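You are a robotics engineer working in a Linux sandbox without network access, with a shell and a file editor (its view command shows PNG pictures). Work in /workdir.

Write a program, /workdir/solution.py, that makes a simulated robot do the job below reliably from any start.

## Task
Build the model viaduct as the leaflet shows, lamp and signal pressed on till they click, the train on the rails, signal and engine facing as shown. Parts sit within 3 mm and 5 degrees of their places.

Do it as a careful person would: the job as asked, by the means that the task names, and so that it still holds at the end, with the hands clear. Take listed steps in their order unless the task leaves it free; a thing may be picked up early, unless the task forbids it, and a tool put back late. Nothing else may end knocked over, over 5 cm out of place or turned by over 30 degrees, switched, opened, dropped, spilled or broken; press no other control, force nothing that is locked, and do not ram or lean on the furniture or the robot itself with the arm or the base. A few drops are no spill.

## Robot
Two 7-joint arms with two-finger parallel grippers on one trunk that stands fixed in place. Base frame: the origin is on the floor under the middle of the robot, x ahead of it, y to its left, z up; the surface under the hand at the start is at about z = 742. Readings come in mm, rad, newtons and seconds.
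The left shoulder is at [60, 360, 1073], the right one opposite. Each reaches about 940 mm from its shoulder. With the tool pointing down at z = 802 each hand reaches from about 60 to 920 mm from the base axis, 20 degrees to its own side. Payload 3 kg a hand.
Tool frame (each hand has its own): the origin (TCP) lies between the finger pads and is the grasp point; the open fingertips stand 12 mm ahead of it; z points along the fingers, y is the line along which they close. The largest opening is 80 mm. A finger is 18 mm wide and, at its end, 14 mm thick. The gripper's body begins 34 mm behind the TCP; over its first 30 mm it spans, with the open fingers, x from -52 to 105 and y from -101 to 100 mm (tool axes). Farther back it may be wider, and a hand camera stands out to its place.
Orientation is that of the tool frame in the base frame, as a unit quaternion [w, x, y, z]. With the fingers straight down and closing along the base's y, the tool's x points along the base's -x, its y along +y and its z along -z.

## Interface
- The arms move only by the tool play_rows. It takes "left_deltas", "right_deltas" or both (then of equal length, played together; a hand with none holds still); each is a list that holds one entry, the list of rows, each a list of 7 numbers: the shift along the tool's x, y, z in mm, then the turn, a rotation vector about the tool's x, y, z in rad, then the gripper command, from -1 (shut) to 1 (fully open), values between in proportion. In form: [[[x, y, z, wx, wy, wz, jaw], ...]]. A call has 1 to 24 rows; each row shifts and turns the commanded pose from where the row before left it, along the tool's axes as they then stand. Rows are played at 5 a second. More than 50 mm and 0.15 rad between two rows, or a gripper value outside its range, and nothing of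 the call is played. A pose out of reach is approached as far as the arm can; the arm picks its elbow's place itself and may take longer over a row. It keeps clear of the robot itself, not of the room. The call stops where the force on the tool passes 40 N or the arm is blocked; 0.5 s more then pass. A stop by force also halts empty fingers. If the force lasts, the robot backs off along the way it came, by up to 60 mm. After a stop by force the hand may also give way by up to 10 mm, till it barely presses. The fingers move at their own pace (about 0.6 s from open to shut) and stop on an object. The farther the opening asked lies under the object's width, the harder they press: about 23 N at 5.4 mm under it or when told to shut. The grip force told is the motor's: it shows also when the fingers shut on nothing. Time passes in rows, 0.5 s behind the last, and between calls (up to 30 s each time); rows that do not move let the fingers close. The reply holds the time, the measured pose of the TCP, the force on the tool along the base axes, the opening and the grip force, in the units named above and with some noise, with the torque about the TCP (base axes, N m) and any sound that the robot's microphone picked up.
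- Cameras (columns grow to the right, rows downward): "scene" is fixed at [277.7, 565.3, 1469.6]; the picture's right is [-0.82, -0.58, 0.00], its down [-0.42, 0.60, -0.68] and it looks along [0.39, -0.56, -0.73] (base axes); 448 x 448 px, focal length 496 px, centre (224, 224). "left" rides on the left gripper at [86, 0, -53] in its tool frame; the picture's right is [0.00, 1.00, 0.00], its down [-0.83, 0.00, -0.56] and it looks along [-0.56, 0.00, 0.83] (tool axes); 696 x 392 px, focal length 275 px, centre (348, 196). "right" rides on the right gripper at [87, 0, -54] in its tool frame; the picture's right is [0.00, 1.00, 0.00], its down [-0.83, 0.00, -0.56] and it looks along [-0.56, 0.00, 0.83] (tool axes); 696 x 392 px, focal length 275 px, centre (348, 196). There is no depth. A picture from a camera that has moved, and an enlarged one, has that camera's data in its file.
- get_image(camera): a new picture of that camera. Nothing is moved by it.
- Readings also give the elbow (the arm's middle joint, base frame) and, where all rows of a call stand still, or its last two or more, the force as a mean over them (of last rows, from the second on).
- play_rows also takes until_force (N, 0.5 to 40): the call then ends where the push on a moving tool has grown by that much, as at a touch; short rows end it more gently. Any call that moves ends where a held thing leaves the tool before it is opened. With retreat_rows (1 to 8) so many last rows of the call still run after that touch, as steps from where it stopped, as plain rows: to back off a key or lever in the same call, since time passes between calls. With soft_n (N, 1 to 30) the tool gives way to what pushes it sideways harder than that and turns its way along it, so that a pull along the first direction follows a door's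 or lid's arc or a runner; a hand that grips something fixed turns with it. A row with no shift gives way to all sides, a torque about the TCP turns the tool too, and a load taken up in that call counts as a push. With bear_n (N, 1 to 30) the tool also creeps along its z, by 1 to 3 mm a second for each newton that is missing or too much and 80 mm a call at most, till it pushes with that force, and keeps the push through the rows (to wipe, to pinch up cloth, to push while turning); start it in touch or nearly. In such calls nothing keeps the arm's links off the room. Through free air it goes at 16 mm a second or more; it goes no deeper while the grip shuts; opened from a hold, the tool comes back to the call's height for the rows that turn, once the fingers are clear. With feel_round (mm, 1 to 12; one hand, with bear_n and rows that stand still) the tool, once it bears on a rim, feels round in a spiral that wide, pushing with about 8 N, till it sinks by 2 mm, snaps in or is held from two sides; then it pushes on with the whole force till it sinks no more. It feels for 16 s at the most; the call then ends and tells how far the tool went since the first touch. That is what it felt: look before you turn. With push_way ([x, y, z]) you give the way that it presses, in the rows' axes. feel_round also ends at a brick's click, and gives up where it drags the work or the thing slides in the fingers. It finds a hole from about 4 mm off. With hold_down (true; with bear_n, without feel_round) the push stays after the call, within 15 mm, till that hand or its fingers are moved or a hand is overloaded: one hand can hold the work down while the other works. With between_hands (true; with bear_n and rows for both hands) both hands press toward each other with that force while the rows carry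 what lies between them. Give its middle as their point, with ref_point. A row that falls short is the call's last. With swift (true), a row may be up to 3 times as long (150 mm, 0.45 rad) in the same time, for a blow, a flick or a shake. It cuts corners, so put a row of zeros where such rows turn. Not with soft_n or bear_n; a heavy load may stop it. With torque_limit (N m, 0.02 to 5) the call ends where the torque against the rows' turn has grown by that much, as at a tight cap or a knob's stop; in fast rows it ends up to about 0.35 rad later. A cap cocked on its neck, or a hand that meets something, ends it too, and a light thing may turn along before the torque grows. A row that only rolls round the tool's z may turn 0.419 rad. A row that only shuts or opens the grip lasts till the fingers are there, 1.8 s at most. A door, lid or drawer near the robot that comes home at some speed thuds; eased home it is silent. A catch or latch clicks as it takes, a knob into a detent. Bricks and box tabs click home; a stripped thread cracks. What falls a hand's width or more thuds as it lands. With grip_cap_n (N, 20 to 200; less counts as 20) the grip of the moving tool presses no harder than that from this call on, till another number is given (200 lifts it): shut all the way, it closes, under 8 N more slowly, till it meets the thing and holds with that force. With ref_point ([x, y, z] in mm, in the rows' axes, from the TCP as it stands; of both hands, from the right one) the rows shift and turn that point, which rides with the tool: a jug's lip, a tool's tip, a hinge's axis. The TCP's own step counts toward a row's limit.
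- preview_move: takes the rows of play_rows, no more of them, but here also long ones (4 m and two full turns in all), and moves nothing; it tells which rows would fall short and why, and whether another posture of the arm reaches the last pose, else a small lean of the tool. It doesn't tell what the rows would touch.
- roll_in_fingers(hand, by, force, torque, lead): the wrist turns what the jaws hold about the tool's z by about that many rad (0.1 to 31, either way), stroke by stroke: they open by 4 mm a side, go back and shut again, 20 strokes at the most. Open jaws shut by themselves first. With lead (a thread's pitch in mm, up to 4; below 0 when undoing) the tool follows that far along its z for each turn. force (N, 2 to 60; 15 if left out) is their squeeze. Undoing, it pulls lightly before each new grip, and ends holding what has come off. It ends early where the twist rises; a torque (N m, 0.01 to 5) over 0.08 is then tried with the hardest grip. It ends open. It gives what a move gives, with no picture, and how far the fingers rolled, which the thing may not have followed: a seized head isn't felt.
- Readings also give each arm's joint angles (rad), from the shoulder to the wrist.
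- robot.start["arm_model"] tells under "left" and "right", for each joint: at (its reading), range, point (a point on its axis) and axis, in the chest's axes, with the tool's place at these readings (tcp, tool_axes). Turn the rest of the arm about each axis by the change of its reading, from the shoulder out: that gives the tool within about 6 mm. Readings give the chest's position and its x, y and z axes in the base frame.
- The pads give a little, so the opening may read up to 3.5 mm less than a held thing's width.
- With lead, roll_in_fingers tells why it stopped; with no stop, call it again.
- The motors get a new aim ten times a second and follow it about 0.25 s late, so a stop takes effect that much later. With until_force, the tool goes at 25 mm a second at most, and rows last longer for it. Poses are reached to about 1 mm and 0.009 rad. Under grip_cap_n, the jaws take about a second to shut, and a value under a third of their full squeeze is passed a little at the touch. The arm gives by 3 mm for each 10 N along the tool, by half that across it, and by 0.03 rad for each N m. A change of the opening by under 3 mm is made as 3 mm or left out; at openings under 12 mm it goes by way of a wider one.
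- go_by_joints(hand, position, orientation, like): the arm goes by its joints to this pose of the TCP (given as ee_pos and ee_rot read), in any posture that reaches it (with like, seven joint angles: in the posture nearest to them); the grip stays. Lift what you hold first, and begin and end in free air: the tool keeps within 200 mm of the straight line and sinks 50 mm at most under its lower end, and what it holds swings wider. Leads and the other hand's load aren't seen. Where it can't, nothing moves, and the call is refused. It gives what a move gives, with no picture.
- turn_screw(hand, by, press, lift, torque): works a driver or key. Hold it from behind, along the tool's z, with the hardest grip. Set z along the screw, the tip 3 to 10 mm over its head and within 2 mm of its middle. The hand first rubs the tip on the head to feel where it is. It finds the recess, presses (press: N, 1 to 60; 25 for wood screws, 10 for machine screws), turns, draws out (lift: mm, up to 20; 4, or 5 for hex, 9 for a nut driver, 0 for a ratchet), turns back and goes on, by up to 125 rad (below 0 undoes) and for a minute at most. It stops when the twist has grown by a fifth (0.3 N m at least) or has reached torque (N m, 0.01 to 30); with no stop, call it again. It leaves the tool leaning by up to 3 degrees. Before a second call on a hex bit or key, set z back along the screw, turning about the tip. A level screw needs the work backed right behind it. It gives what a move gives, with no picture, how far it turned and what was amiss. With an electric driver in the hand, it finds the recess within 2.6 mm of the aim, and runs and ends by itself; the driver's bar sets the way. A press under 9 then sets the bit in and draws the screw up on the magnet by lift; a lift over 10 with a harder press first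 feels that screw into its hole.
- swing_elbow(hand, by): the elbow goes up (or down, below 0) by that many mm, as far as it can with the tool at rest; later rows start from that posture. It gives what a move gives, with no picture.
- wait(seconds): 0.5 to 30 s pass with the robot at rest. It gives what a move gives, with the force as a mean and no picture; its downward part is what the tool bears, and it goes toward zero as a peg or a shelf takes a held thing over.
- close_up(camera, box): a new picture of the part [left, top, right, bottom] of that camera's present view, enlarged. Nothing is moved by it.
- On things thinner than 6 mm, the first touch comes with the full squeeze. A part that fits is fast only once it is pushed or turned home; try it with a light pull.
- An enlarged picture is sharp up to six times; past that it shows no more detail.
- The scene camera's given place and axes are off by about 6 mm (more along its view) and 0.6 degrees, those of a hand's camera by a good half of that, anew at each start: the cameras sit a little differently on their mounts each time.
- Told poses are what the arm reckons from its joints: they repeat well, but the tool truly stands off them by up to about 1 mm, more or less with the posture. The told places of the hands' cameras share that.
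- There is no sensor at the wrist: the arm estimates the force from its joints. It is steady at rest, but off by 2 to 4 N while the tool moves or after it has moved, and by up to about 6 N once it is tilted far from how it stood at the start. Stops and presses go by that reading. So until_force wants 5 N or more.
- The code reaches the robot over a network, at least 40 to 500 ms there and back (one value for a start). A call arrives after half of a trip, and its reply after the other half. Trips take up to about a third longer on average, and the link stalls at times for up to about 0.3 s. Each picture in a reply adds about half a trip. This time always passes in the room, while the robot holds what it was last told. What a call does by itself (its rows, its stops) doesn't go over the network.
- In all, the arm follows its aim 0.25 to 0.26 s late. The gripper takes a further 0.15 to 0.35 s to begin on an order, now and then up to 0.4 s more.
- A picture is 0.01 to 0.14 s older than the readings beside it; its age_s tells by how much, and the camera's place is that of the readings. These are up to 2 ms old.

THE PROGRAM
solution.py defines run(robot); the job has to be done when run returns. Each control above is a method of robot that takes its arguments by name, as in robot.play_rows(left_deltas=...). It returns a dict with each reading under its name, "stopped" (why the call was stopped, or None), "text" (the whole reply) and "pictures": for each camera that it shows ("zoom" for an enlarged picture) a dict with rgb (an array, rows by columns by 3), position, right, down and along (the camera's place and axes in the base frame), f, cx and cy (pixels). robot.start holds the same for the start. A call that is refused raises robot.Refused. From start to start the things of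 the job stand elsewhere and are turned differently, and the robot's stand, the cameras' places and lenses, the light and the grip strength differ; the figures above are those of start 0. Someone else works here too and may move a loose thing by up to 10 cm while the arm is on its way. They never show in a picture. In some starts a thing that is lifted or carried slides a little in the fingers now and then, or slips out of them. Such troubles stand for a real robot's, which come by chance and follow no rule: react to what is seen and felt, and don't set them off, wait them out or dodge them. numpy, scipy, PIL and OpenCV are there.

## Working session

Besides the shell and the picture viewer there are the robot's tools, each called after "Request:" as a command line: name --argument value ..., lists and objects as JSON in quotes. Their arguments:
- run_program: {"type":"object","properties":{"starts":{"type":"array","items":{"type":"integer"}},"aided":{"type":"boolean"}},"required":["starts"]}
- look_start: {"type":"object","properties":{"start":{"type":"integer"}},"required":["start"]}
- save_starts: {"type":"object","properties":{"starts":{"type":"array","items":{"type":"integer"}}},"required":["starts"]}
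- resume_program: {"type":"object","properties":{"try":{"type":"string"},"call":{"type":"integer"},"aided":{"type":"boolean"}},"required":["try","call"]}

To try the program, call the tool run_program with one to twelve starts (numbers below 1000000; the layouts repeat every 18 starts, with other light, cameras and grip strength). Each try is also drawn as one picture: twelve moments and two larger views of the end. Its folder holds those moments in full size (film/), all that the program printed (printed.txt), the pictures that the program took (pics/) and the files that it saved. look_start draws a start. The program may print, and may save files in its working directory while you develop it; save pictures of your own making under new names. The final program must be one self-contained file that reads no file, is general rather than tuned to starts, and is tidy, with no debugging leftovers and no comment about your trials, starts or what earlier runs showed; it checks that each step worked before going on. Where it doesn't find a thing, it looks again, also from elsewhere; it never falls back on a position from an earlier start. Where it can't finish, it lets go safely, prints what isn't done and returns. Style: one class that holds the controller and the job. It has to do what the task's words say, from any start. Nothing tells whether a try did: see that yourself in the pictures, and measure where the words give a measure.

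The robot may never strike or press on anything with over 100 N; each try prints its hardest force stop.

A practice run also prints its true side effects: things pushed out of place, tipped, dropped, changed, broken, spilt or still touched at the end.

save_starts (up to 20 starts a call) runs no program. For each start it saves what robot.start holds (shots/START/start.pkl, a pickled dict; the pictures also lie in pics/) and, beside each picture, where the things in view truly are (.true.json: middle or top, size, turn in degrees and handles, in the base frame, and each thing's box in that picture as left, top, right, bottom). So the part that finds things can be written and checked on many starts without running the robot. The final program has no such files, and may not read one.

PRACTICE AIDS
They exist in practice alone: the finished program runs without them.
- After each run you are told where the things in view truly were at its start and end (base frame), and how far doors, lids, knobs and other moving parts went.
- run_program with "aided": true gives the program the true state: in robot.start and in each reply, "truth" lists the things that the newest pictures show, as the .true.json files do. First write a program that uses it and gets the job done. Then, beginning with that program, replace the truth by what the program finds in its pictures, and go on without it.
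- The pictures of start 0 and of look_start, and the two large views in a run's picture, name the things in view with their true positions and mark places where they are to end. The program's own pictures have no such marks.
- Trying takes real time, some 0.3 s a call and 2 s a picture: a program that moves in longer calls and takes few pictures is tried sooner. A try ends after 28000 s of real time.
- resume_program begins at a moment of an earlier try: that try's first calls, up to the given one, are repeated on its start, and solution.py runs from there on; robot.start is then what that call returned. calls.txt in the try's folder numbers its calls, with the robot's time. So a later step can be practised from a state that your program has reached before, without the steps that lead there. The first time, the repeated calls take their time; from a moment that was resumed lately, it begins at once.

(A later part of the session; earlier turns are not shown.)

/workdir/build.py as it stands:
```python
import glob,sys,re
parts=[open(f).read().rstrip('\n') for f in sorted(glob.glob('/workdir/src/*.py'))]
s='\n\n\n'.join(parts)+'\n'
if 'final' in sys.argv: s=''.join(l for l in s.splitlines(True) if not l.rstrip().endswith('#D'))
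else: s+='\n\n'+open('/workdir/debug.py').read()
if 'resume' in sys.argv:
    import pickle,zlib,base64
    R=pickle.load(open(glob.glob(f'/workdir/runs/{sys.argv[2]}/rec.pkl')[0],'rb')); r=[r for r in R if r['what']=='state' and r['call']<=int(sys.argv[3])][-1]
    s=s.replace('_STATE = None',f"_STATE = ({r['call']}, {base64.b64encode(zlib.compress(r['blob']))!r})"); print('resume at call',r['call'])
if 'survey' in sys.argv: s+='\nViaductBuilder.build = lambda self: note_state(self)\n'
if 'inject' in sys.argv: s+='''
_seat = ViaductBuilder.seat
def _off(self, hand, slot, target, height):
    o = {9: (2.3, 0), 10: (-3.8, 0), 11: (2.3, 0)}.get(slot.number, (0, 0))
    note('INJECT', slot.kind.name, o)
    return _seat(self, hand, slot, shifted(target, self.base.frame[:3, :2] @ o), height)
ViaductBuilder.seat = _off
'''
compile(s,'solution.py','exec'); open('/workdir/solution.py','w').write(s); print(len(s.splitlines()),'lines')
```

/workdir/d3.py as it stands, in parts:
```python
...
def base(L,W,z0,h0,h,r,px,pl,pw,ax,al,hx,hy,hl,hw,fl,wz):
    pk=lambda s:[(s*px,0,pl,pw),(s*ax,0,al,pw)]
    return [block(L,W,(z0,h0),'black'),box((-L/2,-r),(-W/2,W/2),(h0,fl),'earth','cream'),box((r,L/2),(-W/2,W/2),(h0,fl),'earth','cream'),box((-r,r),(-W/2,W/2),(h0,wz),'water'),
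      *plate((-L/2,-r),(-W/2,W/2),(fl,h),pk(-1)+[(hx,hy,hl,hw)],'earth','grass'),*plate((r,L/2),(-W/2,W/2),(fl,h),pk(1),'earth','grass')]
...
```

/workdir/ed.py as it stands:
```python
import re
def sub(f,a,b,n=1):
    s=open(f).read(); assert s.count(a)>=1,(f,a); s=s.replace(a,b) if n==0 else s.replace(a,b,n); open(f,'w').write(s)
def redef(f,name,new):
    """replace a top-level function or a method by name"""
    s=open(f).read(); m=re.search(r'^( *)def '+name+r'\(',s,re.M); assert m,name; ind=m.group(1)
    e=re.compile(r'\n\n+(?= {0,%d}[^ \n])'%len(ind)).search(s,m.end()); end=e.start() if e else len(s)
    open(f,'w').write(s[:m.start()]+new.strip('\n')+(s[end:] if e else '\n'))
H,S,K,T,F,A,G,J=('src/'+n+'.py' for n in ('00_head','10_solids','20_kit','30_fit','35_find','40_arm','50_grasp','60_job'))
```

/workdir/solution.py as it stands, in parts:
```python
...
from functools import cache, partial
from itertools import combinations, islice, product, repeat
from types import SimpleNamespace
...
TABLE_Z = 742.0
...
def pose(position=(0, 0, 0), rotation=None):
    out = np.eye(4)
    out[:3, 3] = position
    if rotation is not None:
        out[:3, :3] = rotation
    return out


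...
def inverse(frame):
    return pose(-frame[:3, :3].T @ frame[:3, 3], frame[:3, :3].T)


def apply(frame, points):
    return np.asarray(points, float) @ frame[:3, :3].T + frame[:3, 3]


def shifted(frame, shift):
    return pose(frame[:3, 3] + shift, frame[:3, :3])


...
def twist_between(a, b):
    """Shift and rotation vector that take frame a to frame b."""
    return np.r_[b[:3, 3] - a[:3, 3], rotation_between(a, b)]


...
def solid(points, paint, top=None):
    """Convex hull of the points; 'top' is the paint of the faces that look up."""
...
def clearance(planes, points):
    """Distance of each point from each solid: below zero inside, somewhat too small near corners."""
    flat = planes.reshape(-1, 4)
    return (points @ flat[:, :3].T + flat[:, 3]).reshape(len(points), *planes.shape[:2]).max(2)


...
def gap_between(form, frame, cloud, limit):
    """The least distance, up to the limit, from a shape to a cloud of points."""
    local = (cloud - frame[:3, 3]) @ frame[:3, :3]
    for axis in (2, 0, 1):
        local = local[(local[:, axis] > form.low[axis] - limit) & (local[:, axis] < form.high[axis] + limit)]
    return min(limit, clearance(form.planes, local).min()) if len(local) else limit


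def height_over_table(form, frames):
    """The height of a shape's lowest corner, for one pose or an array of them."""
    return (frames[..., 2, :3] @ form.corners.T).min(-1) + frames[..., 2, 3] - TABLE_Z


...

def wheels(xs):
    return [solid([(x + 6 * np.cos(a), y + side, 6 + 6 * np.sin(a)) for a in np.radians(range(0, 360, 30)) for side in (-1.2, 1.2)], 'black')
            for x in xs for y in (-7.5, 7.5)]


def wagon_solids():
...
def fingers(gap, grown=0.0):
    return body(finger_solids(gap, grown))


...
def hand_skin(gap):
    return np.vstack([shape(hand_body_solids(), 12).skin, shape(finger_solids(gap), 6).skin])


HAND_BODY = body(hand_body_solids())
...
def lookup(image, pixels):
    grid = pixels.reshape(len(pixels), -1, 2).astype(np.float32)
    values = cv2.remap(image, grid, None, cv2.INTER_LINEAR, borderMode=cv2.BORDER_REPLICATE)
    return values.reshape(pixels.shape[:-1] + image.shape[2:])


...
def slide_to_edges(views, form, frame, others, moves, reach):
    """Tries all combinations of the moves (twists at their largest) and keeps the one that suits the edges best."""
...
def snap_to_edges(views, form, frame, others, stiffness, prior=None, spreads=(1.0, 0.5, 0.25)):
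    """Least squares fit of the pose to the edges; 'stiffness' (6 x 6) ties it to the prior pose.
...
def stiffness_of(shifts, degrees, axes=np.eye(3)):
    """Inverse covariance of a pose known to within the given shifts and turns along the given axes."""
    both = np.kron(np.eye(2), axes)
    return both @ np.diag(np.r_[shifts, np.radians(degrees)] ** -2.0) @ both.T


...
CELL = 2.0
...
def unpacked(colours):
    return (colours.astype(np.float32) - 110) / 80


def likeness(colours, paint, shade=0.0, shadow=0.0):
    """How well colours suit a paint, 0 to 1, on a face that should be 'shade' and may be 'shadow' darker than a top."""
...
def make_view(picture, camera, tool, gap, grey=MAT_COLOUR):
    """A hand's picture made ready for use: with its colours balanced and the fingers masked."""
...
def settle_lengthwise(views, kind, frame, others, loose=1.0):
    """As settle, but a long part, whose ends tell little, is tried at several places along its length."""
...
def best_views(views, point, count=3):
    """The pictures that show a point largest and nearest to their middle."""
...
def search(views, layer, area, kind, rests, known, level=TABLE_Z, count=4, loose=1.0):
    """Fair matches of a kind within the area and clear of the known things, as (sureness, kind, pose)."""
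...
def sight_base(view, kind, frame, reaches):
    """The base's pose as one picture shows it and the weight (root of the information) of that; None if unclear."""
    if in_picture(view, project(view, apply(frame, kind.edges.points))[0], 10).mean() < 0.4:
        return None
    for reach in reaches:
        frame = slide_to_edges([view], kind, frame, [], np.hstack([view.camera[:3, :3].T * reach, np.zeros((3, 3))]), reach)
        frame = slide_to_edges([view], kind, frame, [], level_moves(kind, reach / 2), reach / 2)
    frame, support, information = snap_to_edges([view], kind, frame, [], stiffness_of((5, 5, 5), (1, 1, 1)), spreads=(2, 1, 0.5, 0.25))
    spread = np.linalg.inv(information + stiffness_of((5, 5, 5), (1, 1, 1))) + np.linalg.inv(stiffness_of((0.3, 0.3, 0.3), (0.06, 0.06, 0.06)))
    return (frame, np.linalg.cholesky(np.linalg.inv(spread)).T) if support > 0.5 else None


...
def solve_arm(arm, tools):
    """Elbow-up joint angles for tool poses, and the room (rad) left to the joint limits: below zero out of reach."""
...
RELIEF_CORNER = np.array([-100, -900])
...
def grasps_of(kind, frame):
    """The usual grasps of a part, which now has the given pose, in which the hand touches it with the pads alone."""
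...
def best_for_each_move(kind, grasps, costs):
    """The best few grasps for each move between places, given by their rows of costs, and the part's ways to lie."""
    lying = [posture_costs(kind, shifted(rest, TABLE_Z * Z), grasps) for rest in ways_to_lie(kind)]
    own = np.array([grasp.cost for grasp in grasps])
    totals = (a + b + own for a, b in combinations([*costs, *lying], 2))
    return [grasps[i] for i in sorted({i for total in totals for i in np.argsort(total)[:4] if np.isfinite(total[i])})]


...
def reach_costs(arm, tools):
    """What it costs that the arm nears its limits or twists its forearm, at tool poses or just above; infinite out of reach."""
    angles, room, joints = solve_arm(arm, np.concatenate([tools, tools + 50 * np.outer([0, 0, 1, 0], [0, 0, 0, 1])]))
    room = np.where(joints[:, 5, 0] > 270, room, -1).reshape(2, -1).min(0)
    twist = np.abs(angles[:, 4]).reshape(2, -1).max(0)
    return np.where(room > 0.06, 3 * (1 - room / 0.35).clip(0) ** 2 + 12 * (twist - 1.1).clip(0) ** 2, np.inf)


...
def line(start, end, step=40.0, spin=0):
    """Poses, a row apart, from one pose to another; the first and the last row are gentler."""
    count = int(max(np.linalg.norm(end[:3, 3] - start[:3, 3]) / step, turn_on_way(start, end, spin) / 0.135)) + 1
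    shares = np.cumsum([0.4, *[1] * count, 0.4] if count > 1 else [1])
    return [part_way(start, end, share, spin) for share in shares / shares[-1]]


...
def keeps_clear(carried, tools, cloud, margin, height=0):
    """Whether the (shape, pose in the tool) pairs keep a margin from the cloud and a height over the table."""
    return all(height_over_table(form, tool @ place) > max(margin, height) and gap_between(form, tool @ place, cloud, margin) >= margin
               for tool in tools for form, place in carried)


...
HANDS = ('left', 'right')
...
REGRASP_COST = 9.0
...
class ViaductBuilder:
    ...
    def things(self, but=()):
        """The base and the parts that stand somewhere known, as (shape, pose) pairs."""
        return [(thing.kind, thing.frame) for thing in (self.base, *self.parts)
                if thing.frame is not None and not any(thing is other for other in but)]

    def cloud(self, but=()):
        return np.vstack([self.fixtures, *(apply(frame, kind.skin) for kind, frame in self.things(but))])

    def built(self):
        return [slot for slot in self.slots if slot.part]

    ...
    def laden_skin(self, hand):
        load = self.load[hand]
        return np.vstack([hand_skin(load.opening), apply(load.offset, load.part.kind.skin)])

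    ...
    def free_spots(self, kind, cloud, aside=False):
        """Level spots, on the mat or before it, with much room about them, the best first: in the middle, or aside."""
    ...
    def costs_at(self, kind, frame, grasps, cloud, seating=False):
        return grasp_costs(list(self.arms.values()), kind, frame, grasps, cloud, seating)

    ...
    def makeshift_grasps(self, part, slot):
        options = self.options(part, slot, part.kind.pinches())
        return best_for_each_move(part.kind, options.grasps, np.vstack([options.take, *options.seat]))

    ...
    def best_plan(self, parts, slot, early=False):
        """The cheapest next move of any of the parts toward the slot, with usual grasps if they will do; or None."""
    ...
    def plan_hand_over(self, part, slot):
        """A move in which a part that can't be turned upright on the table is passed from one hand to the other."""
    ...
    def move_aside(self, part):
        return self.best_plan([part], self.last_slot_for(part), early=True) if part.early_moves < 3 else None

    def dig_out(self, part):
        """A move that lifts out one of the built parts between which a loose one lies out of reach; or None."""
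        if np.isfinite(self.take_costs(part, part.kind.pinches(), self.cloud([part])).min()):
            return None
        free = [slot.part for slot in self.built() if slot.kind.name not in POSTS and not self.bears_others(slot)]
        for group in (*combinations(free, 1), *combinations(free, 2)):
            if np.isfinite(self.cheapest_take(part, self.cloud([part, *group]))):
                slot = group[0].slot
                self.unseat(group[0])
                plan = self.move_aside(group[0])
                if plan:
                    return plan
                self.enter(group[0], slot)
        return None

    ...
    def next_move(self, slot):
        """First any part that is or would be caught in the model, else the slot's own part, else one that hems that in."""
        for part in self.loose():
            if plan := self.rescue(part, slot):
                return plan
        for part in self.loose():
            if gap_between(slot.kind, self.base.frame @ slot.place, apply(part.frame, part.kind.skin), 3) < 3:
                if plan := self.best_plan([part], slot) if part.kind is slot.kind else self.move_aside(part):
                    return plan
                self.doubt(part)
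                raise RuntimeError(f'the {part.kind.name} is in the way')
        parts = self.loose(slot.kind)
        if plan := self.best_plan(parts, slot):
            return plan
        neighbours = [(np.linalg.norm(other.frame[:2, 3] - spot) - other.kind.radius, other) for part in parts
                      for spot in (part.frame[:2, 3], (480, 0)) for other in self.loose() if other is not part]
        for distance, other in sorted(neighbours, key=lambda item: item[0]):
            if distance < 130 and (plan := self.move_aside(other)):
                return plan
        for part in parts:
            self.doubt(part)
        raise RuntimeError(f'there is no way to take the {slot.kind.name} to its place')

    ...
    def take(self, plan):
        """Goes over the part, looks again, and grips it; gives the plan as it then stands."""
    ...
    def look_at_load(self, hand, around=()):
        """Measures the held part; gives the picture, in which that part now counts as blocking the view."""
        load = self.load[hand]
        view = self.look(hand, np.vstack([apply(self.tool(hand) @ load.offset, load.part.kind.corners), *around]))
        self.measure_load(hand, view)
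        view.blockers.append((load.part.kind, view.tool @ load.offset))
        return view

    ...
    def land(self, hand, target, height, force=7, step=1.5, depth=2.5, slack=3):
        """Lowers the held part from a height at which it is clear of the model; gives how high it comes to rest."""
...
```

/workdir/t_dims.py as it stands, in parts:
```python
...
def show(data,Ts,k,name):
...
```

```bash
cd /workdir && rm -rf src_pre && cp -r src src_pre && cat > reflow.py <<'EOF'
import tokenize, io, glob, ast, re
LIM=120
def once(src, skip):
    lines=src.split('\n'); toks=list(tokenize.generate_tokens(io.StringIO(src).readline))
    for n,l in enumerate(lines,1):
        if len(l)<=LIM or l.rstrip().endswith('#D') or l in skip: continue
        stack=[]; cands=[]; fdepth=0; first=None; last=None; prev=None; stmt=None; new=True
        for t in toks:
            if t.start[0]>n: break
            name=tokenize.tok_name[t.type]
            if name in('NEWLINE',): new=True; continue
            if name in('INDENT','DEDENT','NL','COMMENT'): continue
            if new: stmt=[]; new=False
            stmt.append((t,len(stack)))
            if name=='FSTRING_START': fdepth+=1
            if name=='FSTRING_END': fdepth-=1
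            if t.start[0]==n and not fdepth and prev and prev.end[0]==n:
                kind=None
                if t.string=='for' and stack: kind=0
                elif t.string in('if','else') and name=='NAME': kind=1
                elif t.string in('and','or'): kind=1.5
                elif prev.string==',': kind=2
                elif t.string in('+','-','|','@','*','/') and t.start[1]>prev.end[1] and l[t.end[1]]==' ': kind=3+(t.string in '@*/')
                if kind is not None: cands.append((len(stack),kind,t.start[1],stack[-1] if stack else None))
            if name=='OP' and t.string in '([{': stack.append(t.end[1])
            if name=='OP' and t.string in ')]}': stack.pop()
            prev=t
        best=None
        for depth,kind,col,ind in cands:
            a,b=l[:col].rstrip(),l[col:]
            if ind is None:
                m=re.match(r'^(\s*(?:return |if |elif |[\w\.\[\], ]+ [+\-]?= ))',l)
                if not m or m.end()>=col: continue
                ind=m.end()+1; a=a[:m.end()]+'('+a[m.end():]
                if b.endswith(':'): b=b[:-1]+'):'; ind=max(ind,len(l)-len(l.lstrip())+8)
                else: b+=')'
                depth=0.9
            b=' '*ind+b
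            if len(a)>LIM or len(b)>LIM: continue
            cost=3*depth+kind+abs(len(a)-len(b))/40+(3 if len(a)-ind<12 else 0)
            if best is None or cost<best[0]: best=(cost,a,b)
        if best:
            lines[n-1:n]=best[1:]; print(*best[1:],sep='\n'); return '\n'.join(lines)
        skip.add(l); print('MANUAL>>',l)
    return None
for f in sorted(glob.glob('src/*.py')):
    s0=s=open(f).read(); skip=set()
    while (t:=once(s,skip)) is not None: s=t
    assert ast.dump(ast.parse(s))==ast.dump(ast.parse(s0)),f
    open(f,'w').write(s)
EOF
python --version; python reflow.py
```

```text
Python 3.13.15
    return SimpleNamespace(points=np.array(points)[order],
                           normals=np.array(normals)[order], paints=np.array(paints)[order])
MANUAL>>     """Whether a part sits at a pose, or at one that looks the same. A long part's ends, which are in a pocket, are hard to see."""
            block(28, 44, (50, 54), 'stone', 'cream'),
            *plate((-14, 14), (-22, 22), (54, 59), [(0, 0, 20.8, 36.8)], 'stone')]
            block(13, 35.9, (59, 90), 'brick', at=(5.45, 0)),
            block(13, 35.9, (90, 94), 'stone', at=(5.45, 0), chamfer=(0, 1.2))]
        solids.append(solid([(x, y, z) for y in (-17.9, 17.9)
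                             for x, low in ((x0, z0), (x1, z1)) for z in (low, 34.1)], 'brick'))
    return [solid(lathe([(7.5, 0), (7.5, 8)], paint).points @ turn(Z, 22.5), paint),
            lathe([(7.5, 8), (7.5, 13), (2.9, 16)], paint)]
            *(box(xs, (-3.2, -2), (43.6, 48.2), paint)
              for xs, paint in (((-15, -12), 'scarlet'), ((-12, -9.6), 'white'), ((-9.6, 2.6), 'scarlet')))]
    return [solid([(x + 6 * np.cos(a), y + side, 6 + 6 * np.sin(a))
                   for a in np.radians(range(0, 360, 30)) for side in (-1.2, 1.2)], 'black')
    return [block(43.8, 23.9, (9.2, 12.6), 'black'),
            block(44.2, 23.9, (12.6, 26.4), 'yellow', 'load'), *wheels((-11, 11)),
            box((-9.9, 14), (-12, 12), (13.6, 23.9), 'green'),
            lathe([(7.6, -9.9), (7.6, 18)], 'green', (0, 23.2), 12, True),
            lathe([(3.8, 29), (3.8, 33.2), (1.9, 35.2)], 'brass', (4, 0)),
            lathe([(2.2, 29), (2.9, 39)], 'black', (21.2, 0)),
MANUAL>>     """The pose in which one of a shape's directions points down, with its centre over the origin and its lowest point at zero."""
STEPS = [('abutment', (-107, 0, 10), 180), ('abutment', (107, 0, 10), 0),
         ('pier', (-35, 0, 10), 0), ('pier', (35, 0, 10), 0),
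         ('deck', (0, 0, 99), 0), ('track', (0, 0, 110), 0),
         ('parapet', (0, 21.5, 109), 0), ('parapet', (0, -21.5, 109), 0),
         ('lamp', (-103, 21.5, 114), 0), ('signal', (103, 21.5, 114), 0),
         ('wagon', (-36, 0, 119.6), 0), ('engine', (36, 0, 119.6), 0)]
    return [solid([(a * x, b * y, z) for x, y, z in ((20, 101, -34), (32, 104, -102))
                   for a in (-1, 1) for b in (-1, 1)], 'white'),
        moves = np.array([np.r_[reach * axes[:, 0], 0, 0, 0], np.r_[reach * axes[:, 2], 0, 0, 0],
                          np.r_[np.cross(swing, lever), swing]])
        flat, seen = (cv2.warpPerspective(image, warp, (2 * columns, 2 * rows),
                                          flags=cv2.INTER_LINEAR | cv2.WARP_INVERSE_MAP)
        cells, crop = np.s_[top:top + height, left:left + width], np.s_[2 * top:2 * (top + height),
                                                                        2 * left:2 * (left + width)]
    lines = np.flatnonzero(flat & ((tops == 1) | (tops == 2) & (edges.crisp == 1)) & (edges.points @ up
                                                                                      + rest[2, 3] < 100))
        for (i, j), z, angle in zip(np.rint(lines[:, :2] @ rotation.T).astype(int) + pad,
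                                    lines[:, 2], 2 * (normals + np.radians(yaw))):
                pose((area[0] + CELL * i, area[1] + CELL * j, level), turn(Z, best_yaw[s, i, j])) @ rest)
               for s, i, j in peaks)
            if ((clearance(form.planes, local).min(1) < 0).mean() > 0.04 * depth
                    or clearance(form.planes, local).min() < -depth):
            suits.setdefault(paint, []).extend(likeness(unpacked(lookup(view.colours, pixels[chosen])),
                                                        paint, shade, shadow))
        own, support, _ = snap_to_edges([view], kind, frame, others,
                                        stiffness_of((1, 1, 0.5), (0.5, 0.5, 1)), spreads=(0.8, 0.4))
MANUAL>>     """The track's plain underside fits wherever the track does, so it lies the right way up if its rails show at all."""
    grey = np.where(seen > 0, likeness(colours, 'mat') - likeness(colours, 'wood')
                    - likeness(colours, 'baize') - 0.1, 0)
    (top, first), (bottom, last) = ((np.array([[mat[2] + 8, mat[1]], [mat[2] + 20, mat[3]]]) - area[:2])
                                    / CELL).astype(int).clip(0)
    covered = np.where(seen[strip] > 0, 1 - likeness(colours[strip], 'wood')
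                       + likeness(colours[strip], 'paper'), 1).mean(0)
MANUAL>>     """The match, as (sureness, kind, pose), that a guess leads to, in a list: an empty one if a known thing is there."""
    return [match for _, guess in guesses[:2 * count + len(rests) - 1]
            for match in refined(views, kind, guess, known, loose)]
MANUAL>>     """The best match, as (sureness, pose), of a kind that lies or leans near a spot, on the table or on known things."""
        frame = slide_to_edges([view], kind, frame, [],
                               np.hstack([view.camera[:3, :3].T * reach, np.zeros((3, 3))]), reach)
    frame, support, information = snap_to_edges([view], kind, frame, [], stiffness_of((5, 5, 5), (1, 1, 1)),
                                                spreads=(2, 1, 0.5, 0.25))
    spread = (np.linalg.inv(information + stiffness_of((5, 5, 5), (1, 1, 1)))
              + np.linalg.inv(stiffness_of((0.3, 0.3, 0.3), (0.06, 0.06, 0.06))))
            misses.append(weight @ np.r_[apply(seen, kind.centre) - apply(base, kind.centre),
                                         rotation_between(base, seen)])
    'pier': [(Y, (0, 0, 54.5), 44, 9, 0), (X, (0, 0, 54.5), 28, 9, 0),
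             (Y, (0, 0, 30), 35.8, 7, 0), (X, (0, 0, 30), 19.8, 9, 0)],
    'arch': [(Y, (0, 0, 34), 36, 10, 0), (X, (0, 0, 27), 69, 8, 0),
             (Y, (0, 0, 27), 36, 9, 24), (Y, (0, 0, 27), 36, 9, -24)],
    tips = (middle + ahead * np.sign(rotation[0, 0]) * X
            + approach * (depth - 9 * np.sqrt(max(0, 1 - cosine ** 2))) / cosine)
                touched = [flank[(np.abs(flank[:, 1] - y) < 1) & (np.abs(flank[:, 2] - tips + 10) < 9.5)]
                           for flank, y in zip(flanks, sides)]
                    grasps += [make_grasp(tool, width, 1.5 + reach / 25 + 120 / area)
                               for tool in (frame, frame * (-1, -1, 1, 1))]
MANUAL>>     """What it costs that the arm nears its limits or twists its forearm, at tool poses or just above; infinite out of reach."""
MANUAL>>     """What it costs to seat a part with a grasp: the train and the posts are best held with the jaws across the viaduct."""
        rests = [kind.rests[0],
                 shifted(frame, -np.r_[middle[:2], TABLE_Z + height_over_table(kind, frame)])][:1 + (frame[2, 2] < 0.7)]
    return [stage for stage in stages if gap_between(kind, stage, cloud, 20) >= 20
            and apply(stage, kind.corners)[:, 0].min() > 330]
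    return pose(start[:3, 3] + share * (end[:3, 3] - start[:3, 3]),
                rotation @ start[:3, :3] @ turn(Z, share * 360 * spin))
    return all(height_over_table(form, tool @ place) > max(margin, height)
               and gap_between(form, tool @ place, cloud, margin) >= margin
    for (margin, height), z in product(((18, floor), (18, 0), (6, 0)),
                                       range(int(min(start[2, 3], end[2, 3])), 1130, 15)):
    np.maximum.at(relief, tuple(np.rint((cloud[:, :2] - RELIEF_CORNER) / 5).astype(int).clip(0, (279, 359)).T),
                  cloud[:, 2])
    first, last = (spots[np.isfinite(reach_costs(arm, np.array([pose((*spot, frame[2, 3]), frame[:3, :3])
                                                                for spot in spots])))
    spin = next((spin for spin in (0, 1, -1)
                 if np.abs(np.diff(solve_arm(arm, [start, *line(start, end, 40, spin)])[0][:, 6])).max() < 1), 0)
    bends = [pose((*spot, 0), frame[:3, :3])
             for spot, frame in zip(best_bends(arm, start, end, spin, skin, relief, mat), (start, end))]
    way = stops[:1] + [tool for a, b, rolls in zip(stops, stops[1:], (0, spin, 0))
                       if not np.allclose(a, b) for tool in line(a, b, 20, rolls)]
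    return all(gap_between(form, near.frame @ pose(-back * Z),
                           apply(far.frame, hand_skin(far.opening)), margin) >= margin
    carried = [(kind, pose()), *((form, grasp.frame) for grasp in grasps
                                 for form in (HAND_BODY, fingers(grasp.opening)))]
    return next((frames[i] for i in np.argsort(costs) if np.isfinite(costs[i])
                 and keeps_clear(carried, [frames[i]], cloud, 20)), None)
        self.parts = [SimpleNamespace(kind=self.kit[name], frame=None, slot=None, last_seen=None,
                                      early_moves=0, pressed=False) for name, _, _ in STEPS]
        return [part for part in self.parts if not part.slot
                and part.frame is not None and (kind is None or part.kind is kind)]
        return [part for part in self.parts if part.frame is None
                and all(part is not load.part for load in self.load.values())]
        return {hand + '_deltas': [[[*twist_between(pose(), inverse(a) @ b).tolist(), jaw]
                                    for a, b in zip(way, way[1:])]]}
MANUAL>>         """Goes straight toward a pose till the push grows by the force; tells whether it got within 'slack' mm of its height.
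MANUAL>>         """Poses that lead to a target from above it, where the hand and its load have to keep 'room' mm from all else."""
        cloud = (np.vstack([self.cloud(), apply(self.aim[other], self.laden_skin(other))])
                 if other in self.load else self.cloud())
        over = partial(way_over, arm, carried=carried, cloud=cloud,
                       floor=110 * (far and not load), step=25 if load else 45)
        goals = [pose((x, y * SIDE[hand], 1040), turn(Y, 180))
                 for x, y in ((540, 250), (480, 80), (600, 380), (440, 300))]
                    self.reading = self.robot.go_by_joints(hand=hand, position=goal[:3, 3].tolist(),
                                                           orientation=[w, x, y, z], like=like)
        view = make_view(picture, camera @ self.mount_error[hand],
                         camera @ inverse(self.mount[hand]), gap, self.grey[hand])
MANUAL>>         """Pictures from the first of the spots (point, heading, slant, distance) that the hand can get to, or nearly."""
            targets = (looking_at(point, heading + swing, slant, distance, self.mount[hand])
                       for swing in (0, 30, -30, 60, -60))
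MANUAL>>         """Learns from looks at the base how the hand's camera sits on its mount; gives the slanted and the upright ones."""
                found += search(views, layer, area, kind, rests, self.things(),
                                level, 2 + sum(part.kind is kind for part in lost))
                        part.frame = settle_lengthwise(best_views(views, frame[:3, 3], 4),
                                                       kind, frame, self.things())[0]
MANUAL>>         """How surely (0 to 1) the pictures show a part in a slot, going by the slot's pose as thought or as they show it."""
        return sureness * (sureness > 0.2 and (sits_at(part.kind, frame, goal)
                                               or sits_at(part.kind, frame, self.measure_model(views, slot))))
        for height in [0, self.base.kind.high[2]] + [slot.place[2, 3] + slot.kind.high[2]
                                                     for slot in self.built() if slot.number in (5, 9)]:
            guesses = (view.tool @ pose(slide * Z, turn(Y, swing)) @ load.offset
                       for slide in (0, 9) for swing in range(-75, 76, 15))
        members = [(self.base.kind, pose())] + [(other.kind, other.place)
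                                                for other in self.built() if other is not slot]
            frame, support, _ = snap_to_edges(views, whole, frame, others,
                                              stiffness_of((3, 3, 1.5), (0.3, 0.3, 2)), spreads=(1.2, 0.6))
        site, support, _ = snap_to_edges(views, supports, frame, others,
                                         stiffness_of((0.7, 0.7, 0.5), (0.3, 0.3, 0.5)), spreads=(0.6, 0.3, 0.2))
        return np.vstack([self.cloud([part, *used]),
                          *(apply(self.base.frame @ step.place, step.kind.skin) for step in earlier)])
        spots = [np.array([x, y, TABLE_Z - 2 * (x < near)])
                 for x in np.arange(near - 115, far - 40, 25) for y in range(-330, 331, 30)
                 if (abs(x - near) > kind.radius or kind.radius > 70)
                 and right + 40 < y < left - 70 - kind.radius and 375 < x < 720]
            return min(room, 50 + kind.radius) - (0.3 if aside
                                                  else 0.12) * np.hypot(spot[0] - 500, abs(spot[1]) - 250 * aside)
        return self.costs_at(part.kind, part.frame,
                             [SimpleNamespace(frame=grasp.taking, opening=grasp.opening) for grasp in grasps], cloud)
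        seat = [1.5 * self.costs_at(kind, self.base.frame @ slot.place @ twin, grasps, later, True) + unfit
                for twin in twins]
MANUAL>>         """The best next move of a part toward its slot, by way of the spot if need be; an early move ends at the spot."""
            between = np.reshape([self.costs_at(part.kind, stage, options.grasps, cloud)
                                  for stage in stages], (-1, *options.take.shape))
                leave = np.concatenate([options.seat, between + REGRASP_COST
                                        + (onward.clip(0, 99) if early else onward)])
        return SimpleNamespace(cost=total.min(), part=part, slot=options.slot,
                               early=early, hand=HANDS[hand], meeting=None,
                               grasp=options.grasps[grasp], end=ends[end], twin=twins[end]
                               if end < len(twins) else None)
            choices = [self.options(part, slot, grasps_of(part.kind, part.frame)
                                    + (self.makeshift_grasps(part, slot) if makeshift else []))
                for spot in self.free_spots(slot.kind, np.vstack([self.cloud([options.part]), options.later]), early
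                                            and not post):
        return (best if np.isfinite(best.cost)
                else cheapest(filter(None, map(self.plan_hand_over, parts, repeat(slot))), default=None))
                 if np.linalg.norm(first.frame[:3, 3] - second.frame[:3, 3]) > 60
                 and first.frame[:3, 2] @ second.frame[:3, 2] > -0.993]
        stages = [stage for spot in self.free_spots(kind, cloud)
                  for stage in stages_at(spot, kind, part.frame, cloud) if stage[2, 2] > 0.9]
            leave = [self.costs_at(kind, stage, [second], cloud)[1 - giver, 0]
                     for stage in stages] if meeting is not None else []
            return (self.best_plan([part], slot) if part.kind is slot.kind
                    else self.move_aside(part)) or self.dig_out(part)
MANUAL>>         """First any part that is or would be caught in the model, else the slot's own part, else one that hems that in."""
MANUAL>>         """Brings the held part to a height just over its slot; gives the poses of the part and the tool that seat it."""
            view = self.look_at_load(hand, [apply(goal, slot.kind.corners) + spread
                                            for spread in 25 * np.r_[[X, Y, -X, -Y, -Z]]])
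MANUAL>>         """Lowers the held part into its slot; tells whether it went in. One that lands high is tried a little to the sides."""
MANUAL>>         """A long part lands only a little higher with one end on the rim than when it is in, so landings are compared."""
                landing = self.land(hand, shifted(target, self.base.frame[:3, :2] @ (along, across)),
                                    height, depth=5.5, slack=0)
MANUAL>>         """Poses near the one over a slot from which the held part doesn't hide it; a parapet's end needs a step back."""
        height = next((rise for rise in range(11, 60, 2)
                       if gap_between(slot.kind, shifted(goal, rise * Z), cloud, 4) >= 4), 60)
            targets.append(shifted(tool, -min(height_over_table(kind, tool @ load.offset),
                                              height_over_table(jaws, tool)) * Z))
```

```bash
cd /workdir && cat > e79.py <<'EOF'
from ed import *
import re
def ws(f,a,b):
    """replace ignoring line breaks and indentation in a"""
    s=open(f).read(); pat=r'\s+'.join(map(re.escape,a.split())); m=list(re.finditer(pat,s)); assert len(m)==1,(f,a,len(m))
    open(f,'w').write(s[:m[0].start()]+b+s[m[0].end():])
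ws(S,'''"""Whether a part sits at a pose, or at one that looks the same. A long part's ends, which are in a pocket, are hard to see."""''',
 '''"""Whether a part sits at a pose, or at one that looks the same; a long part's ends are hard to see."""''')
ws(S,"return SimpleNamespace(points=np.array(points)[order], normals=np.array(normals)[order], paints=np.array(paints)[order])",
 "points, normals, paints = (np.array(column)[order] for column in (points, normals, paints))\n    return SimpleNamespace(points=points, normals=normals, paints=paints)")
ws(K,'''"""The pose in which one of a shape's directions points down, with its centre over the origin and its lowest point at zero."""''',
 '''"""The pose in which a direction of a shape points down, its centre over the origin and its lowest point at 0."""''')
s=open(K).read(); a=s.index('STEPS = ['); b=s.index('POSTS = ')
s=s[:a]+'''STEPS = [('abutment', (-107, 0, 10), 180), ('abutment', (107, 0, 10), 0),
         ('pier', (-35, 0, 10), 0), ('pier', (35, 0, 10), 0), ('hut', (-70, -44, 10), 0),
         ('arch', (-70, 0, 64), 0), ('arch', (70, 0, 64), 0), ('arch', (0, 0, 64), 0),
         ('deck', (0, 0, 99), 0), ('track', (0, 0, 110), 0),
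         ('parapet', (0, 21.5, 109), 0), ('parapet', (0, -21.5, 109), 0),
         ('lamp', (-103, 21.5, 114), 0), ('signal', (103, 21.5, 114), 0),
         ('wagon', (-36, 0, 119.6), 0), ('engine', (36, 0, 119.6), 0)]
'''+s[b:]; open(K,'w').write(s)
redef(K,'wheels','''
def wheels(xs):
    rim = [(6 * np.cos(a), side, 6 + 6 * np.sin(a)) for a in np.radians(range(0, 360, 30)) for side in (-1.2, 1.2)]
    return [solid(np.add((x, y, 0), rim), 'black') for x in xs for y in (-7.5, 7.5)]
''')
ws(F,"cells, crop = np.s_[top:top + height, left:left + width], np.s_[2 * top:2 * (top + height), 2 * left:2 * (left + width)]",
 "cells = np.s_[top:top + height, left:left + width]\n        crop = np.s_[2 * top:2 * (top + height), 2 * left:2 * (left + width)]")
ws(F,"lines = np.flatnonzero(flat & ((tops == 1) | (tops == 2) & (edges.crisp == 1)) & (edges.points @ up + rest[2, 3] < 100))",
 "showing = (tops == 1) | (tops == 2) & (edges.crisp == 1)\n    lines = np.flatnonzero(flat & showing & (edges.points @ up + rest[2, 3] < 100))")
ws(F,"local = apply(inverse(place), points) if ((clearance(form.planes, local).min(1) < 0).mean() > 0.04 * depth or clearance(form.planes, local).min() < -depth):",
 "gaps = clearance(form.planes, apply(inverse(place), points)).min(1)\n            if (gaps < 0).mean() > 0.04 * depth or gaps.min() < -depth:")
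ws(F,"suits.setdefault(paint, []).extend(likeness(unpacked(lookup(view.colours, pixels[chosen])), paint, shade, shadow))",
 "colours = unpacked(lookup(view.colours, pixels[chosen]))\n            suits.setdefault(paint, []).extend(likeness(colours, paint, shade, shadow))")
ws(F,"verdicts = [] for view in views: own, support, _ = snap_to_edges([view], kind, frame, others, stiffness_of((1, 1, 0.5), (0.5, 0.5, 1)), spreads=(0.8, 0.4))",
 "verdicts, leeway = [], stiffness_of((1, 1, 0.5), (0.5, 0.5, 1))\n    for view in views:\n        own, support, _ = snap_to_edges([view], kind, frame, others, leeway, spreads=(0.8, 0.4))")
ws(F,'''"""The track's plain underside fits wherever the track does, so it lies the right way up if its rails show at all."""''',
 '''"""The track's plain underside fits wherever the track does: it lies the right way up if its rails show."""''')
ws(F,"grey = np.where(seen > 0, likeness(colours, 'mat') - likeness(colours, 'wood') - likeness(colours, 'baize') - 0.1, 0)",
 "grey = likeness(colours, 'mat') - likeness(colours, 'wood') - likeness(colours, 'baize')\n    grey = np.where(seen > 0, grey - 0.1, 0)")
ws(F,"(top, first), (bottom, last) = ((np.array([[mat[2] + 8, mat[1]], [mat[2] + 20, mat[3]]]) - area[:2]) / CELL).astype(int).clip(0)",
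 "corners = np.array([[mat[2] + 8, mat[1]], [mat[2] + 20, mat[3]]])\n    (top, first), (bottom, last) = ((corners - area[:2]) / CELL).astype(int).clip(0)")
ws(F,"covered = np.where(seen[strip] > 0, 1 - likeness(colours[strip], 'wood') + likeness(colours[strip], 'paper'), 1).mean(0)",
 "paper = 1 - likeness(colours[strip], 'wood') + likeness(colours[strip], 'paper')\n    covered = np.where(seen[strip] > 0, paper, 1).mean(0)")
ws(F,'''"""The match, as (sureness, kind, pose), that a guess leads to, in a list: an empty one if a known thing is there."""''',
 '''"""A list with the match (sureness, kind, pose) that a guess leads to; empty if a known thing is there."""''')
ws(F,'''"""The best match, as (sureness, pose), of a kind that lies or leans near a spot, on the table or on known things."""''',
 '''"""The best match (sureness, pose) of a kind that lies or leans near a spot, on the table or on known things."""''')
ws(F,"for reach in reaches: frame = slide_to_edges([view], kind, frame, [], np.hstack([view.camera[:3, :3].T * reach, np.zeros((3, 3))]), reach)",
 "for reach in reaches:\n        shifts = np.hstack([view.camera[:3, :3].T * reach, np.zeros((3, 3))])\n        frame = slide_to_edges([view], kind, frame, [], shifts, reach)")
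ws(F,"""frame, support, information = snap_to_edges([view], kind, frame, [], stiffness_of((5, 5, 5), (1, 1, 1)), spreads=(2, 1, 0.5, 0.25))
 spread = (np.linalg.inv(information + stiffness_of((5, 5, 5), (1, 1, 1))) + np.linalg.inv(stiffness_of((0.3, 0.3, 0.3), (0.06, 0.06, 0.06))))""",
 """leeway, told = stiffness_of((5, 5, 5), (1, 1, 1)), stiffness_of((0.3, 0.3, 0.3), (0.06, 0.06, 0.06))
    frame, support, information = snap_to_edges([view], kind, frame, [], leeway, spreads=(2, 1, 0.5, 0.25))
    spread = np.linalg.inv(information + leeway) + np.linalg.inv(told)""")
ws(G,'''"""What it costs that the arm nears its limits or twists its forearm, at tool poses or just above; infinite out of reach."""''',
 '''"""What it costs that the arm nears its limits or twists its forearm, at and above tool poses; may be infinite."""''')
ws(G,'''"""What it costs to seat a part with a grasp: the train and the posts are best held with the jaws across the viaduct."""''',
 '''"""What it costs to seat a part with a grasp: train and posts are best held with the jaws across the viaduct."""''')
ws(G,"""middle = apply(frame, kind.centre) rests = [kind.rests[0], shifted(frame, -np.r_[middle[:2], TABLE_Z + height_over_table(kind, frame)])][:1 + (frame[2, 2] < 0.7)]""",
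 """as_it_lies = shifted(frame, -np.r_[apply(frame, kind.centre)[:2], TABLE_Z + height_over_table(kind, frame)])
        rests = [kind.rests[0], as_it_lies] if frame[2, 2] < 0.7 else kind.rests[:1]""")
ws(G,"return [stage for stage in stages if gap_between(kind, stage, cloud, 20) >= 20 and apply(stage, kind.corners)[:, 0].min() > 330]",
 "return [stage for stage in stages\n            if gap_between(kind, stage, cloud, 20) >= 20 and apply(stage, kind.corners)[:, 0].min() > 330]")
ws(G,"for (margin, height), z in product(((18, floor), (18, 0), (6, 0)), range(int(min(start[2, 3], end[2, 3])), 1130, 15)):",
 "levels = range(int(min(start[2, 3], end[2, 3])), 1130, 15)\n    for (margin, height), z in product(((18, floor), (18, 0), (6, 0)), levels):")
ws(G,"np.maximum.at(relief, tuple(np.rint((cloud[:, :2] - RELIEF_CORNER) / 5).astype(int).clip(0, (279, 359)).T), cloud[:, 2])",
 "cells = np.rint((cloud[:, :2] - RELIEF_CORNER) / 5).astype(int).clip(0, (279, 359))\n    np.maximum.at(relief, tuple(cells.T), cloud[:, 2])")
ws(G,"""spots = np.vstack([ends, grid[1:-1:3, 1:-1:3].reshape(-1, 2)]) first, last = (spots[np.isfinite(reach_costs(arm, np.array([pose((*spot, frame[2, 3]), frame[:3, :3]) for spot in spots])))
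 | (np.arange(len(spots)) == own)] for own, frame in enumerate((start, end)))""",
 """def within_reach(frame):
        spots = np.vstack([ends, grid[1:-1:3, 1:-1:3].reshape(-1, 2)])
        tools = np.array([pose((*spot, frame[2, 3]), frame[:3, :3]) for spot in spots])
        return spots[np.isfinite(reach_costs(arm, tools)) | (spots == frame[:2, 3]).all(1)]

    first, last = within_reach(start), within_reach(end)""")
ws(G,"spin = next((spin for spin in (0, 1, -1) if np.abs(np.diff(solve_arm(arm, [start, *line(start, end, 40, spin)])[0][:, 6])).max() < 1), 0)",
 """wrist = {spin: solve_arm(arm, [start, *line(start, end, 40, spin)])[0][:, 6] for spin in (0, 1, -1)}
    spin = next((spin for spin, angles in wrist.items() if np.abs(np.diff(angles)).max() < 1), 0)""")
ws(G,"return all(gap_between(form, near.frame @ pose(-back * Z), apply(far.frame, hand_skin(far.opening)), margin) >= margin for back in (0, 30) for near, far in ((a, b), (b, a)) for form in (HAND_BODY, fingers(near.opening)))",
 """gaps = (gap_between(form, near.frame @ pose(-back * Z), apply(far.frame, hand_skin(far.opening)), margin)
            for back in (0, 30) for near, far in ((a, b), (b, a)) for form in (HAND_BODY, fingers(near.opening)))
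    return all(gap >= margin for gap in gaps)""")
ws(G,"carried = [(kind, pose()), *((form, grasp.frame) for grasp in grasps for form in (HAND_BODY, fingers(grasp.opening)))] return next((frames[i] for i in np.argsort(costs) if np.isfinite(costs[i]) and keeps_clear(carried, [frames[i]], cloud, 20)), None)",
 """hands = [(form, grasp.frame) for grasp in grasps for form in (HAND_BODY, fingers(grasp.opening))]
    fair = (frames[i] for i in np.argsort(costs) if np.isfinite(costs[i]))
    return next((frame for frame in fair if keeps_clear([(kind, pose()), *hands], [frame], cloud, 20)), None)""")
# the job
ws(J,"return [part for part in self.parts if not part.slot and part.frame is not None and (kind is None or part.kind is kind)]",
 "return [part for part in self.parts\n                if not part.slot and part.frame is not None and (kind is None or part.kind is kind)]")
ws(J,"return [part for part in self.parts if part.frame is None and all(part is not load.part for load in self.load.values())]",
 "return [part for part in self.parts\n                if part.frame is None and all(part is not load.part for load in self.load.values())]")
ws(J,"return {hand + '_deltas': [[[*twist_between(pose(), inverse(a) @ b).tolist(), jaw] for a, b in zip(way, way[1:])]]}",
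 "rows = [[*twist_between(pose(), inverse(a) @ b).tolist(), jaw] for a, b in zip(way, way[1:])]\n        return {hand + '_deltas': [rows]}")
ws(J,'''"""Goes straight toward a pose till the push grows by the force; tells whether it got within 'slack' mm of its height.''',
 '''"""Goes toward a pose till the push grows by the force; tells whether it got within 'slack' mm of its height.''')
ws(J,'''"""Poses that lead to a target from above it, where the hand and its load have to keep 'room' mm from all else."""''',
 '''"""Poses that lead to a target from above, where the hand and its load keep 'room' mm from all else."""''')
ws(J,"cloud = (np.vstack([self.cloud(), apply(self.aim[other], self.laden_skin(other))]) if other in self.load else self.cloud())",
 "cloud = self.cloud()\n        if other in self.load:\n            cloud = np.vstack([cloud, apply(self.aim[other], self.laden_skin(other))])")
ws(J,"view = make_view(picture, camera @ self.mount_error[hand], camera @ inverse(self.mount[hand]), gap, self.grey[hand])",
 "tool = camera @ inverse(self.mount[hand])\n        view = make_view(picture, camera @ self.mount_error[hand], tool, gap, self.grey[hand])")
ws(J,'''"""Pictures from the first of the spots (point, heading, slant, distance) that the hand can get to, or nearly."""''',
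 '''"""Pictures from the first of the spots (point, heading, slant, distance) that the hand can get to."""''')
ws(J,'''"""Learns from looks at the base how the hand's camera sits on its mount; gives the slanted and the upright ones."""''',
 '''"""Learns from looks at the base how the camera sits on its mount; gives the slanted and the upright looks."""''')
ws(J,"found += search(views, layer, area, kind, rests, self.things(), level, 2 + sum(part.kind is kind for part in lost))",
 "wanted = sum(part.kind is kind for part in lost)\n                found += search(views, layer, area, kind, rests, self.things(), level, 2 + wanted)")
ws(J,"part.frame = settle_lengthwise(best_views(views, frame[:3, 3], 4), kind, frame, self.things())[0]",
 "near = best_views(views, frame[:3, 3], 4)\n                        part.frame = settle_lengthwise(near, kind, frame, self.things())[0]")
ws(J,'''"""How surely (0 to 1) the pictures show a part in a slot, going by the slot's pose as thought or as they show it."""''',
 '''"""How surely (0 to 1) the pictures show a part in a slot: at the goal, or where they show the slot."""''')
ws(J,"for height in [0, self.base.kind.high[2]] + [slot.place[2, 3] + slot.kind.high[2] for slot in self.built() if slot.number in (5, 9)]:",
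 "tops = {slot.place[2, 3] + slot.kind.high[2] for slot in self.built() if slot.kind.name in ('arch', 'track')}\n        for height in (0, self.base.kind.high[2], *sorted(tops)):")
ws(J,"members = [(self.base.kind, pose())] + [(other.kind, other.place) for other in self.built() if other is not slot]",
 "members = [(self.base.kind, pose())]\n        members += [(other.kind, other.place) for other in self.built() if other is not slot]")
ws(J,"frame, support, _ = snap_to_edges(views, whole, frame, others, stiffness_of((3, 3, 1.5), (0.3, 0.3, 2)), spreads=(1.2, 0.6))",
 "leeway = stiffness_of((3, 3, 1.5), (0.3, 0.3, 2))\n            frame, support, _ = snap_to_edges(views, whole, frame, others, leeway, spreads=(1.2, 0.6))")
ws(J,"site, support, _ = snap_to_edges(views, supports, frame, others, stiffness_of((0.7, 0.7, 0.5), (0.3, 0.3, 0.5)), spreads=(0.6, 0.3, 0.2))",
 "leeway = stiffness_of((0.7, 0.7, 0.5), (0.3, 0.3, 0.5))\n        site, support, _ = snap_to_edges(views, supports, frame, others, leeway, spreads=(0.6, 0.3, 0.2))")
ws(J,"return min(room, 50 + kind.radius) - (0.3 if aside else 0.12) * np.hypot(spot[0] - 500, abs(spot[1]) - 250 * aside)",
 "detour = np.hypot(spot[0] - 500, abs(spot[1]) - 250 * aside)\n            return min(room, 50 + kind.radius) - (0.3 if aside else 0.12) * detour")
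ws(J,"return self.costs_at(part.kind, part.frame, [SimpleNamespace(frame=grasp.taking, opening=grasp.opening) for grasp in grasps], cloud)",
 "takings = [SimpleNamespace(frame=grasp.taking, opening=grasp.opening) for grasp in grasps]\n        return self.costs_at(part.kind, part.frame, takings, cloud)")
ws(J,'''"""The best next move of a part toward its slot, by way of the spot if need be; an early move ends at the spot."""''',
 '''"""The best next move of a part toward its slot, by way of the spot if need be; an early one ends there."""''')
ws(J,"between = np.reshape([self.costs_at(part.kind, stage, options.grasps, cloud) for stage in stages], (-1, *options.take.shape))",
 "between = [self.costs_at(part.kind, stage, options.grasps, cloud) for stage in stages]\n            between = np.reshape(between, (-1, *options.take.shape))")
ws(J,"leave = np.concatenate([options.seat, between + REGRASP_COST + (onward.clip(0, 99) if early else onward)])",
 "onward = onward.clip(0, 99) if early else onward\n                leave = np.concatenate([options.seat, between + REGRASP_COST + onward])")
ws(J,"return SimpleNamespace(cost=total.min(), part=part, slot=options.slot, early=early, hand=HANDS[hand], meeting=None, grasp=options.grasps[grasp], end=ends[end], twin=twins[end] if end < len(twins) else None)",
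 """twin = twins[end] if end < len(twins) else None
        return SimpleNamespace(cost=total.min(), part=part, slot=options.slot, early=early, hand=HANDS[hand],
                               grasp=options.grasps[grasp], meeting=None, end=ends[end], twin=twin)""")
ws(J,"""choices = [self.options(part, slot, grasps_of(part.kind, part.frame) + (self.makeshift_grasps(part, slot) if makeshift else [])) for part in parts]""",
 """choices = [self.options(part, slot, self.grasps_for(part, slot, makeshift)) for part in parts]""")
redef(J,'makeshift_grasps','''
    def grasps_for(self, part, slot, makeshift):
        """The part's usual grasps, and if asked for the best makeshift ones too."""
        grasps = grasps_of(part.kind, part.frame)
        if makeshift:
            options = self.options(part, slot, part.kind.pinches())
            grasps += best_for_each_move(part.kind, options.grasps, np.vstack([options.take, *options.seat]))
        return grasps
''')
ws(J,"for spot in self.free_spots(slot.kind, np.vstack([self.cloud([options.part]), options.later]), early and not post):",
 "cloud = np.vstack([self.cloud([options.part]), options.later])\n                for spot in self.free_spots(slot.kind, cloud, early and not post):")
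ws(J,"return (best if np.isfinite(best.cost) else cheapest(filter(None, map(self.plan_hand_over, parts, repeat(slot))), default=None))",
 "if np.isfinite(best.cost):\n            return best\n        return cheapest(filter(None, (self.plan_hand_over(part, slot) for part in parts)), default=None)")
sub(H,"combinations, islice, product, repeat","combinations, islice, product")
ws(J,"leave = [self.costs_at(kind, stage, [second], cloud)[1 - giver, 0] for stage in stages] if meeting is not None else []",
 "if meeting is None:\n                continue\n            leave = [self.costs_at(kind, stage, [second], cloud)[1 - giver, 0] for stage in stages]")
ws(J,"return (self.best_plan([part], slot) if part.kind is slot.kind else self.move_aside(part)) or self.dig_out(part)",
 "return self.clear_away(part, slot) or self.dig_out(part)")
ws(J,"if plan := self.best_plan([part], slot) if part.kind is slot.kind else self.move_aside(part):","if plan := self.clear_away(part, slot):")
sub(J,"    def dig_out(self, part):",'''    def clear_away(self, part, slot):
        return self.best_plan([part], slot) if part.kind is slot.kind else self.move_aside(part)

    def dig_out(self, part):''')
ws(J,'''"""First any part that is or would be caught in the model, else the slot's own part, else one that hems that in."""''',
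 '''"""First any part that is or would be caught in the model, else the slot's own, else one that hems it in."""''')
ws(J,'''"""Brings the held part to a height just over its slot; gives the poses of the part and the tool that seat it."""''',
 '''"""Brings the held part to a height over its slot; gives the poses of the part and the tool that seat it."""''')
ws(J,"view = self.look_at_load(hand, [apply(goal, slot.kind.corners) + spread for spread in 25 * np.r_[[X, Y, -X, -Y, -Z]]])",
 "around = [apply(goal, slot.kind.corners) + 25 * spread for spread in (X, Y, -X, -Y, -Z)]\n            view = self.look_at_load(hand, around)")
ws(J,'''"""Lowers the held part into its slot; tells whether it went in. One that lands high is tried a little to the sides."""''',
 '''"""Lowers the held part into its slot, feeling round if it lands high; tells whether it went in."""''')
ws(J,'''"""A long part lands only a little higher with one end on the rim than when it is in, so landings are compared."""''',
 '''"""With one end on the rim a long part lands only a little higher than when it is in: this compares."""''')
ws(J,"landing = self.land(hand, shifted(target, self.base.frame[:3, :2] @ (along, across)), height, depth=5.5, slack=0)",
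 "aim = shifted(target, self.base.frame[:3, :2] @ (along, across))\n                landing = self.land(hand, aim, height, depth=5.5, slack=0)")
ws(J,'''"""Poses near the one over a slot from which the held part doesn't hide it; a parapet's end needs a step back."""''',
 '''"""Poses near the one over a slot from which the held part doesn't hide it; a parapet needs a step back."""''')
ws(J,"height = next((rise for rise in range(11, 60, 2) if gap_between(slot.kind, shifted(goal, rise * Z), cloud, 4) >= 4), 60)",
 "clear = (rise for rise in range(11, 60, 2) if gap_between(slot.kind, shifted(goal, rise * Z), cloud, 4) >= 4)\n        height = next(clear, 60)")
ws(J,"targets.append(shifted(tool, -min(height_over_table(kind, tool @ load.offset), height_over_table(jaws, tool)) * Z))",
 "lowest = min(height_over_table(kind, tool @ load.offset), height_over_table(jaws, tool))\n            targets.append(shifted(tool, -lowest * Z))")
EOF
python e79.py && python reflow.py && grep -n "repeat(" src/*.py | grep -v np.repeat; python build.py final && awk 'length>120' solution.py; python -c "import pyflakes" 2>&1 | tail -1
```

```text
2534 lines
ModuleNotFoundError: No module named 'pyflakes'
```

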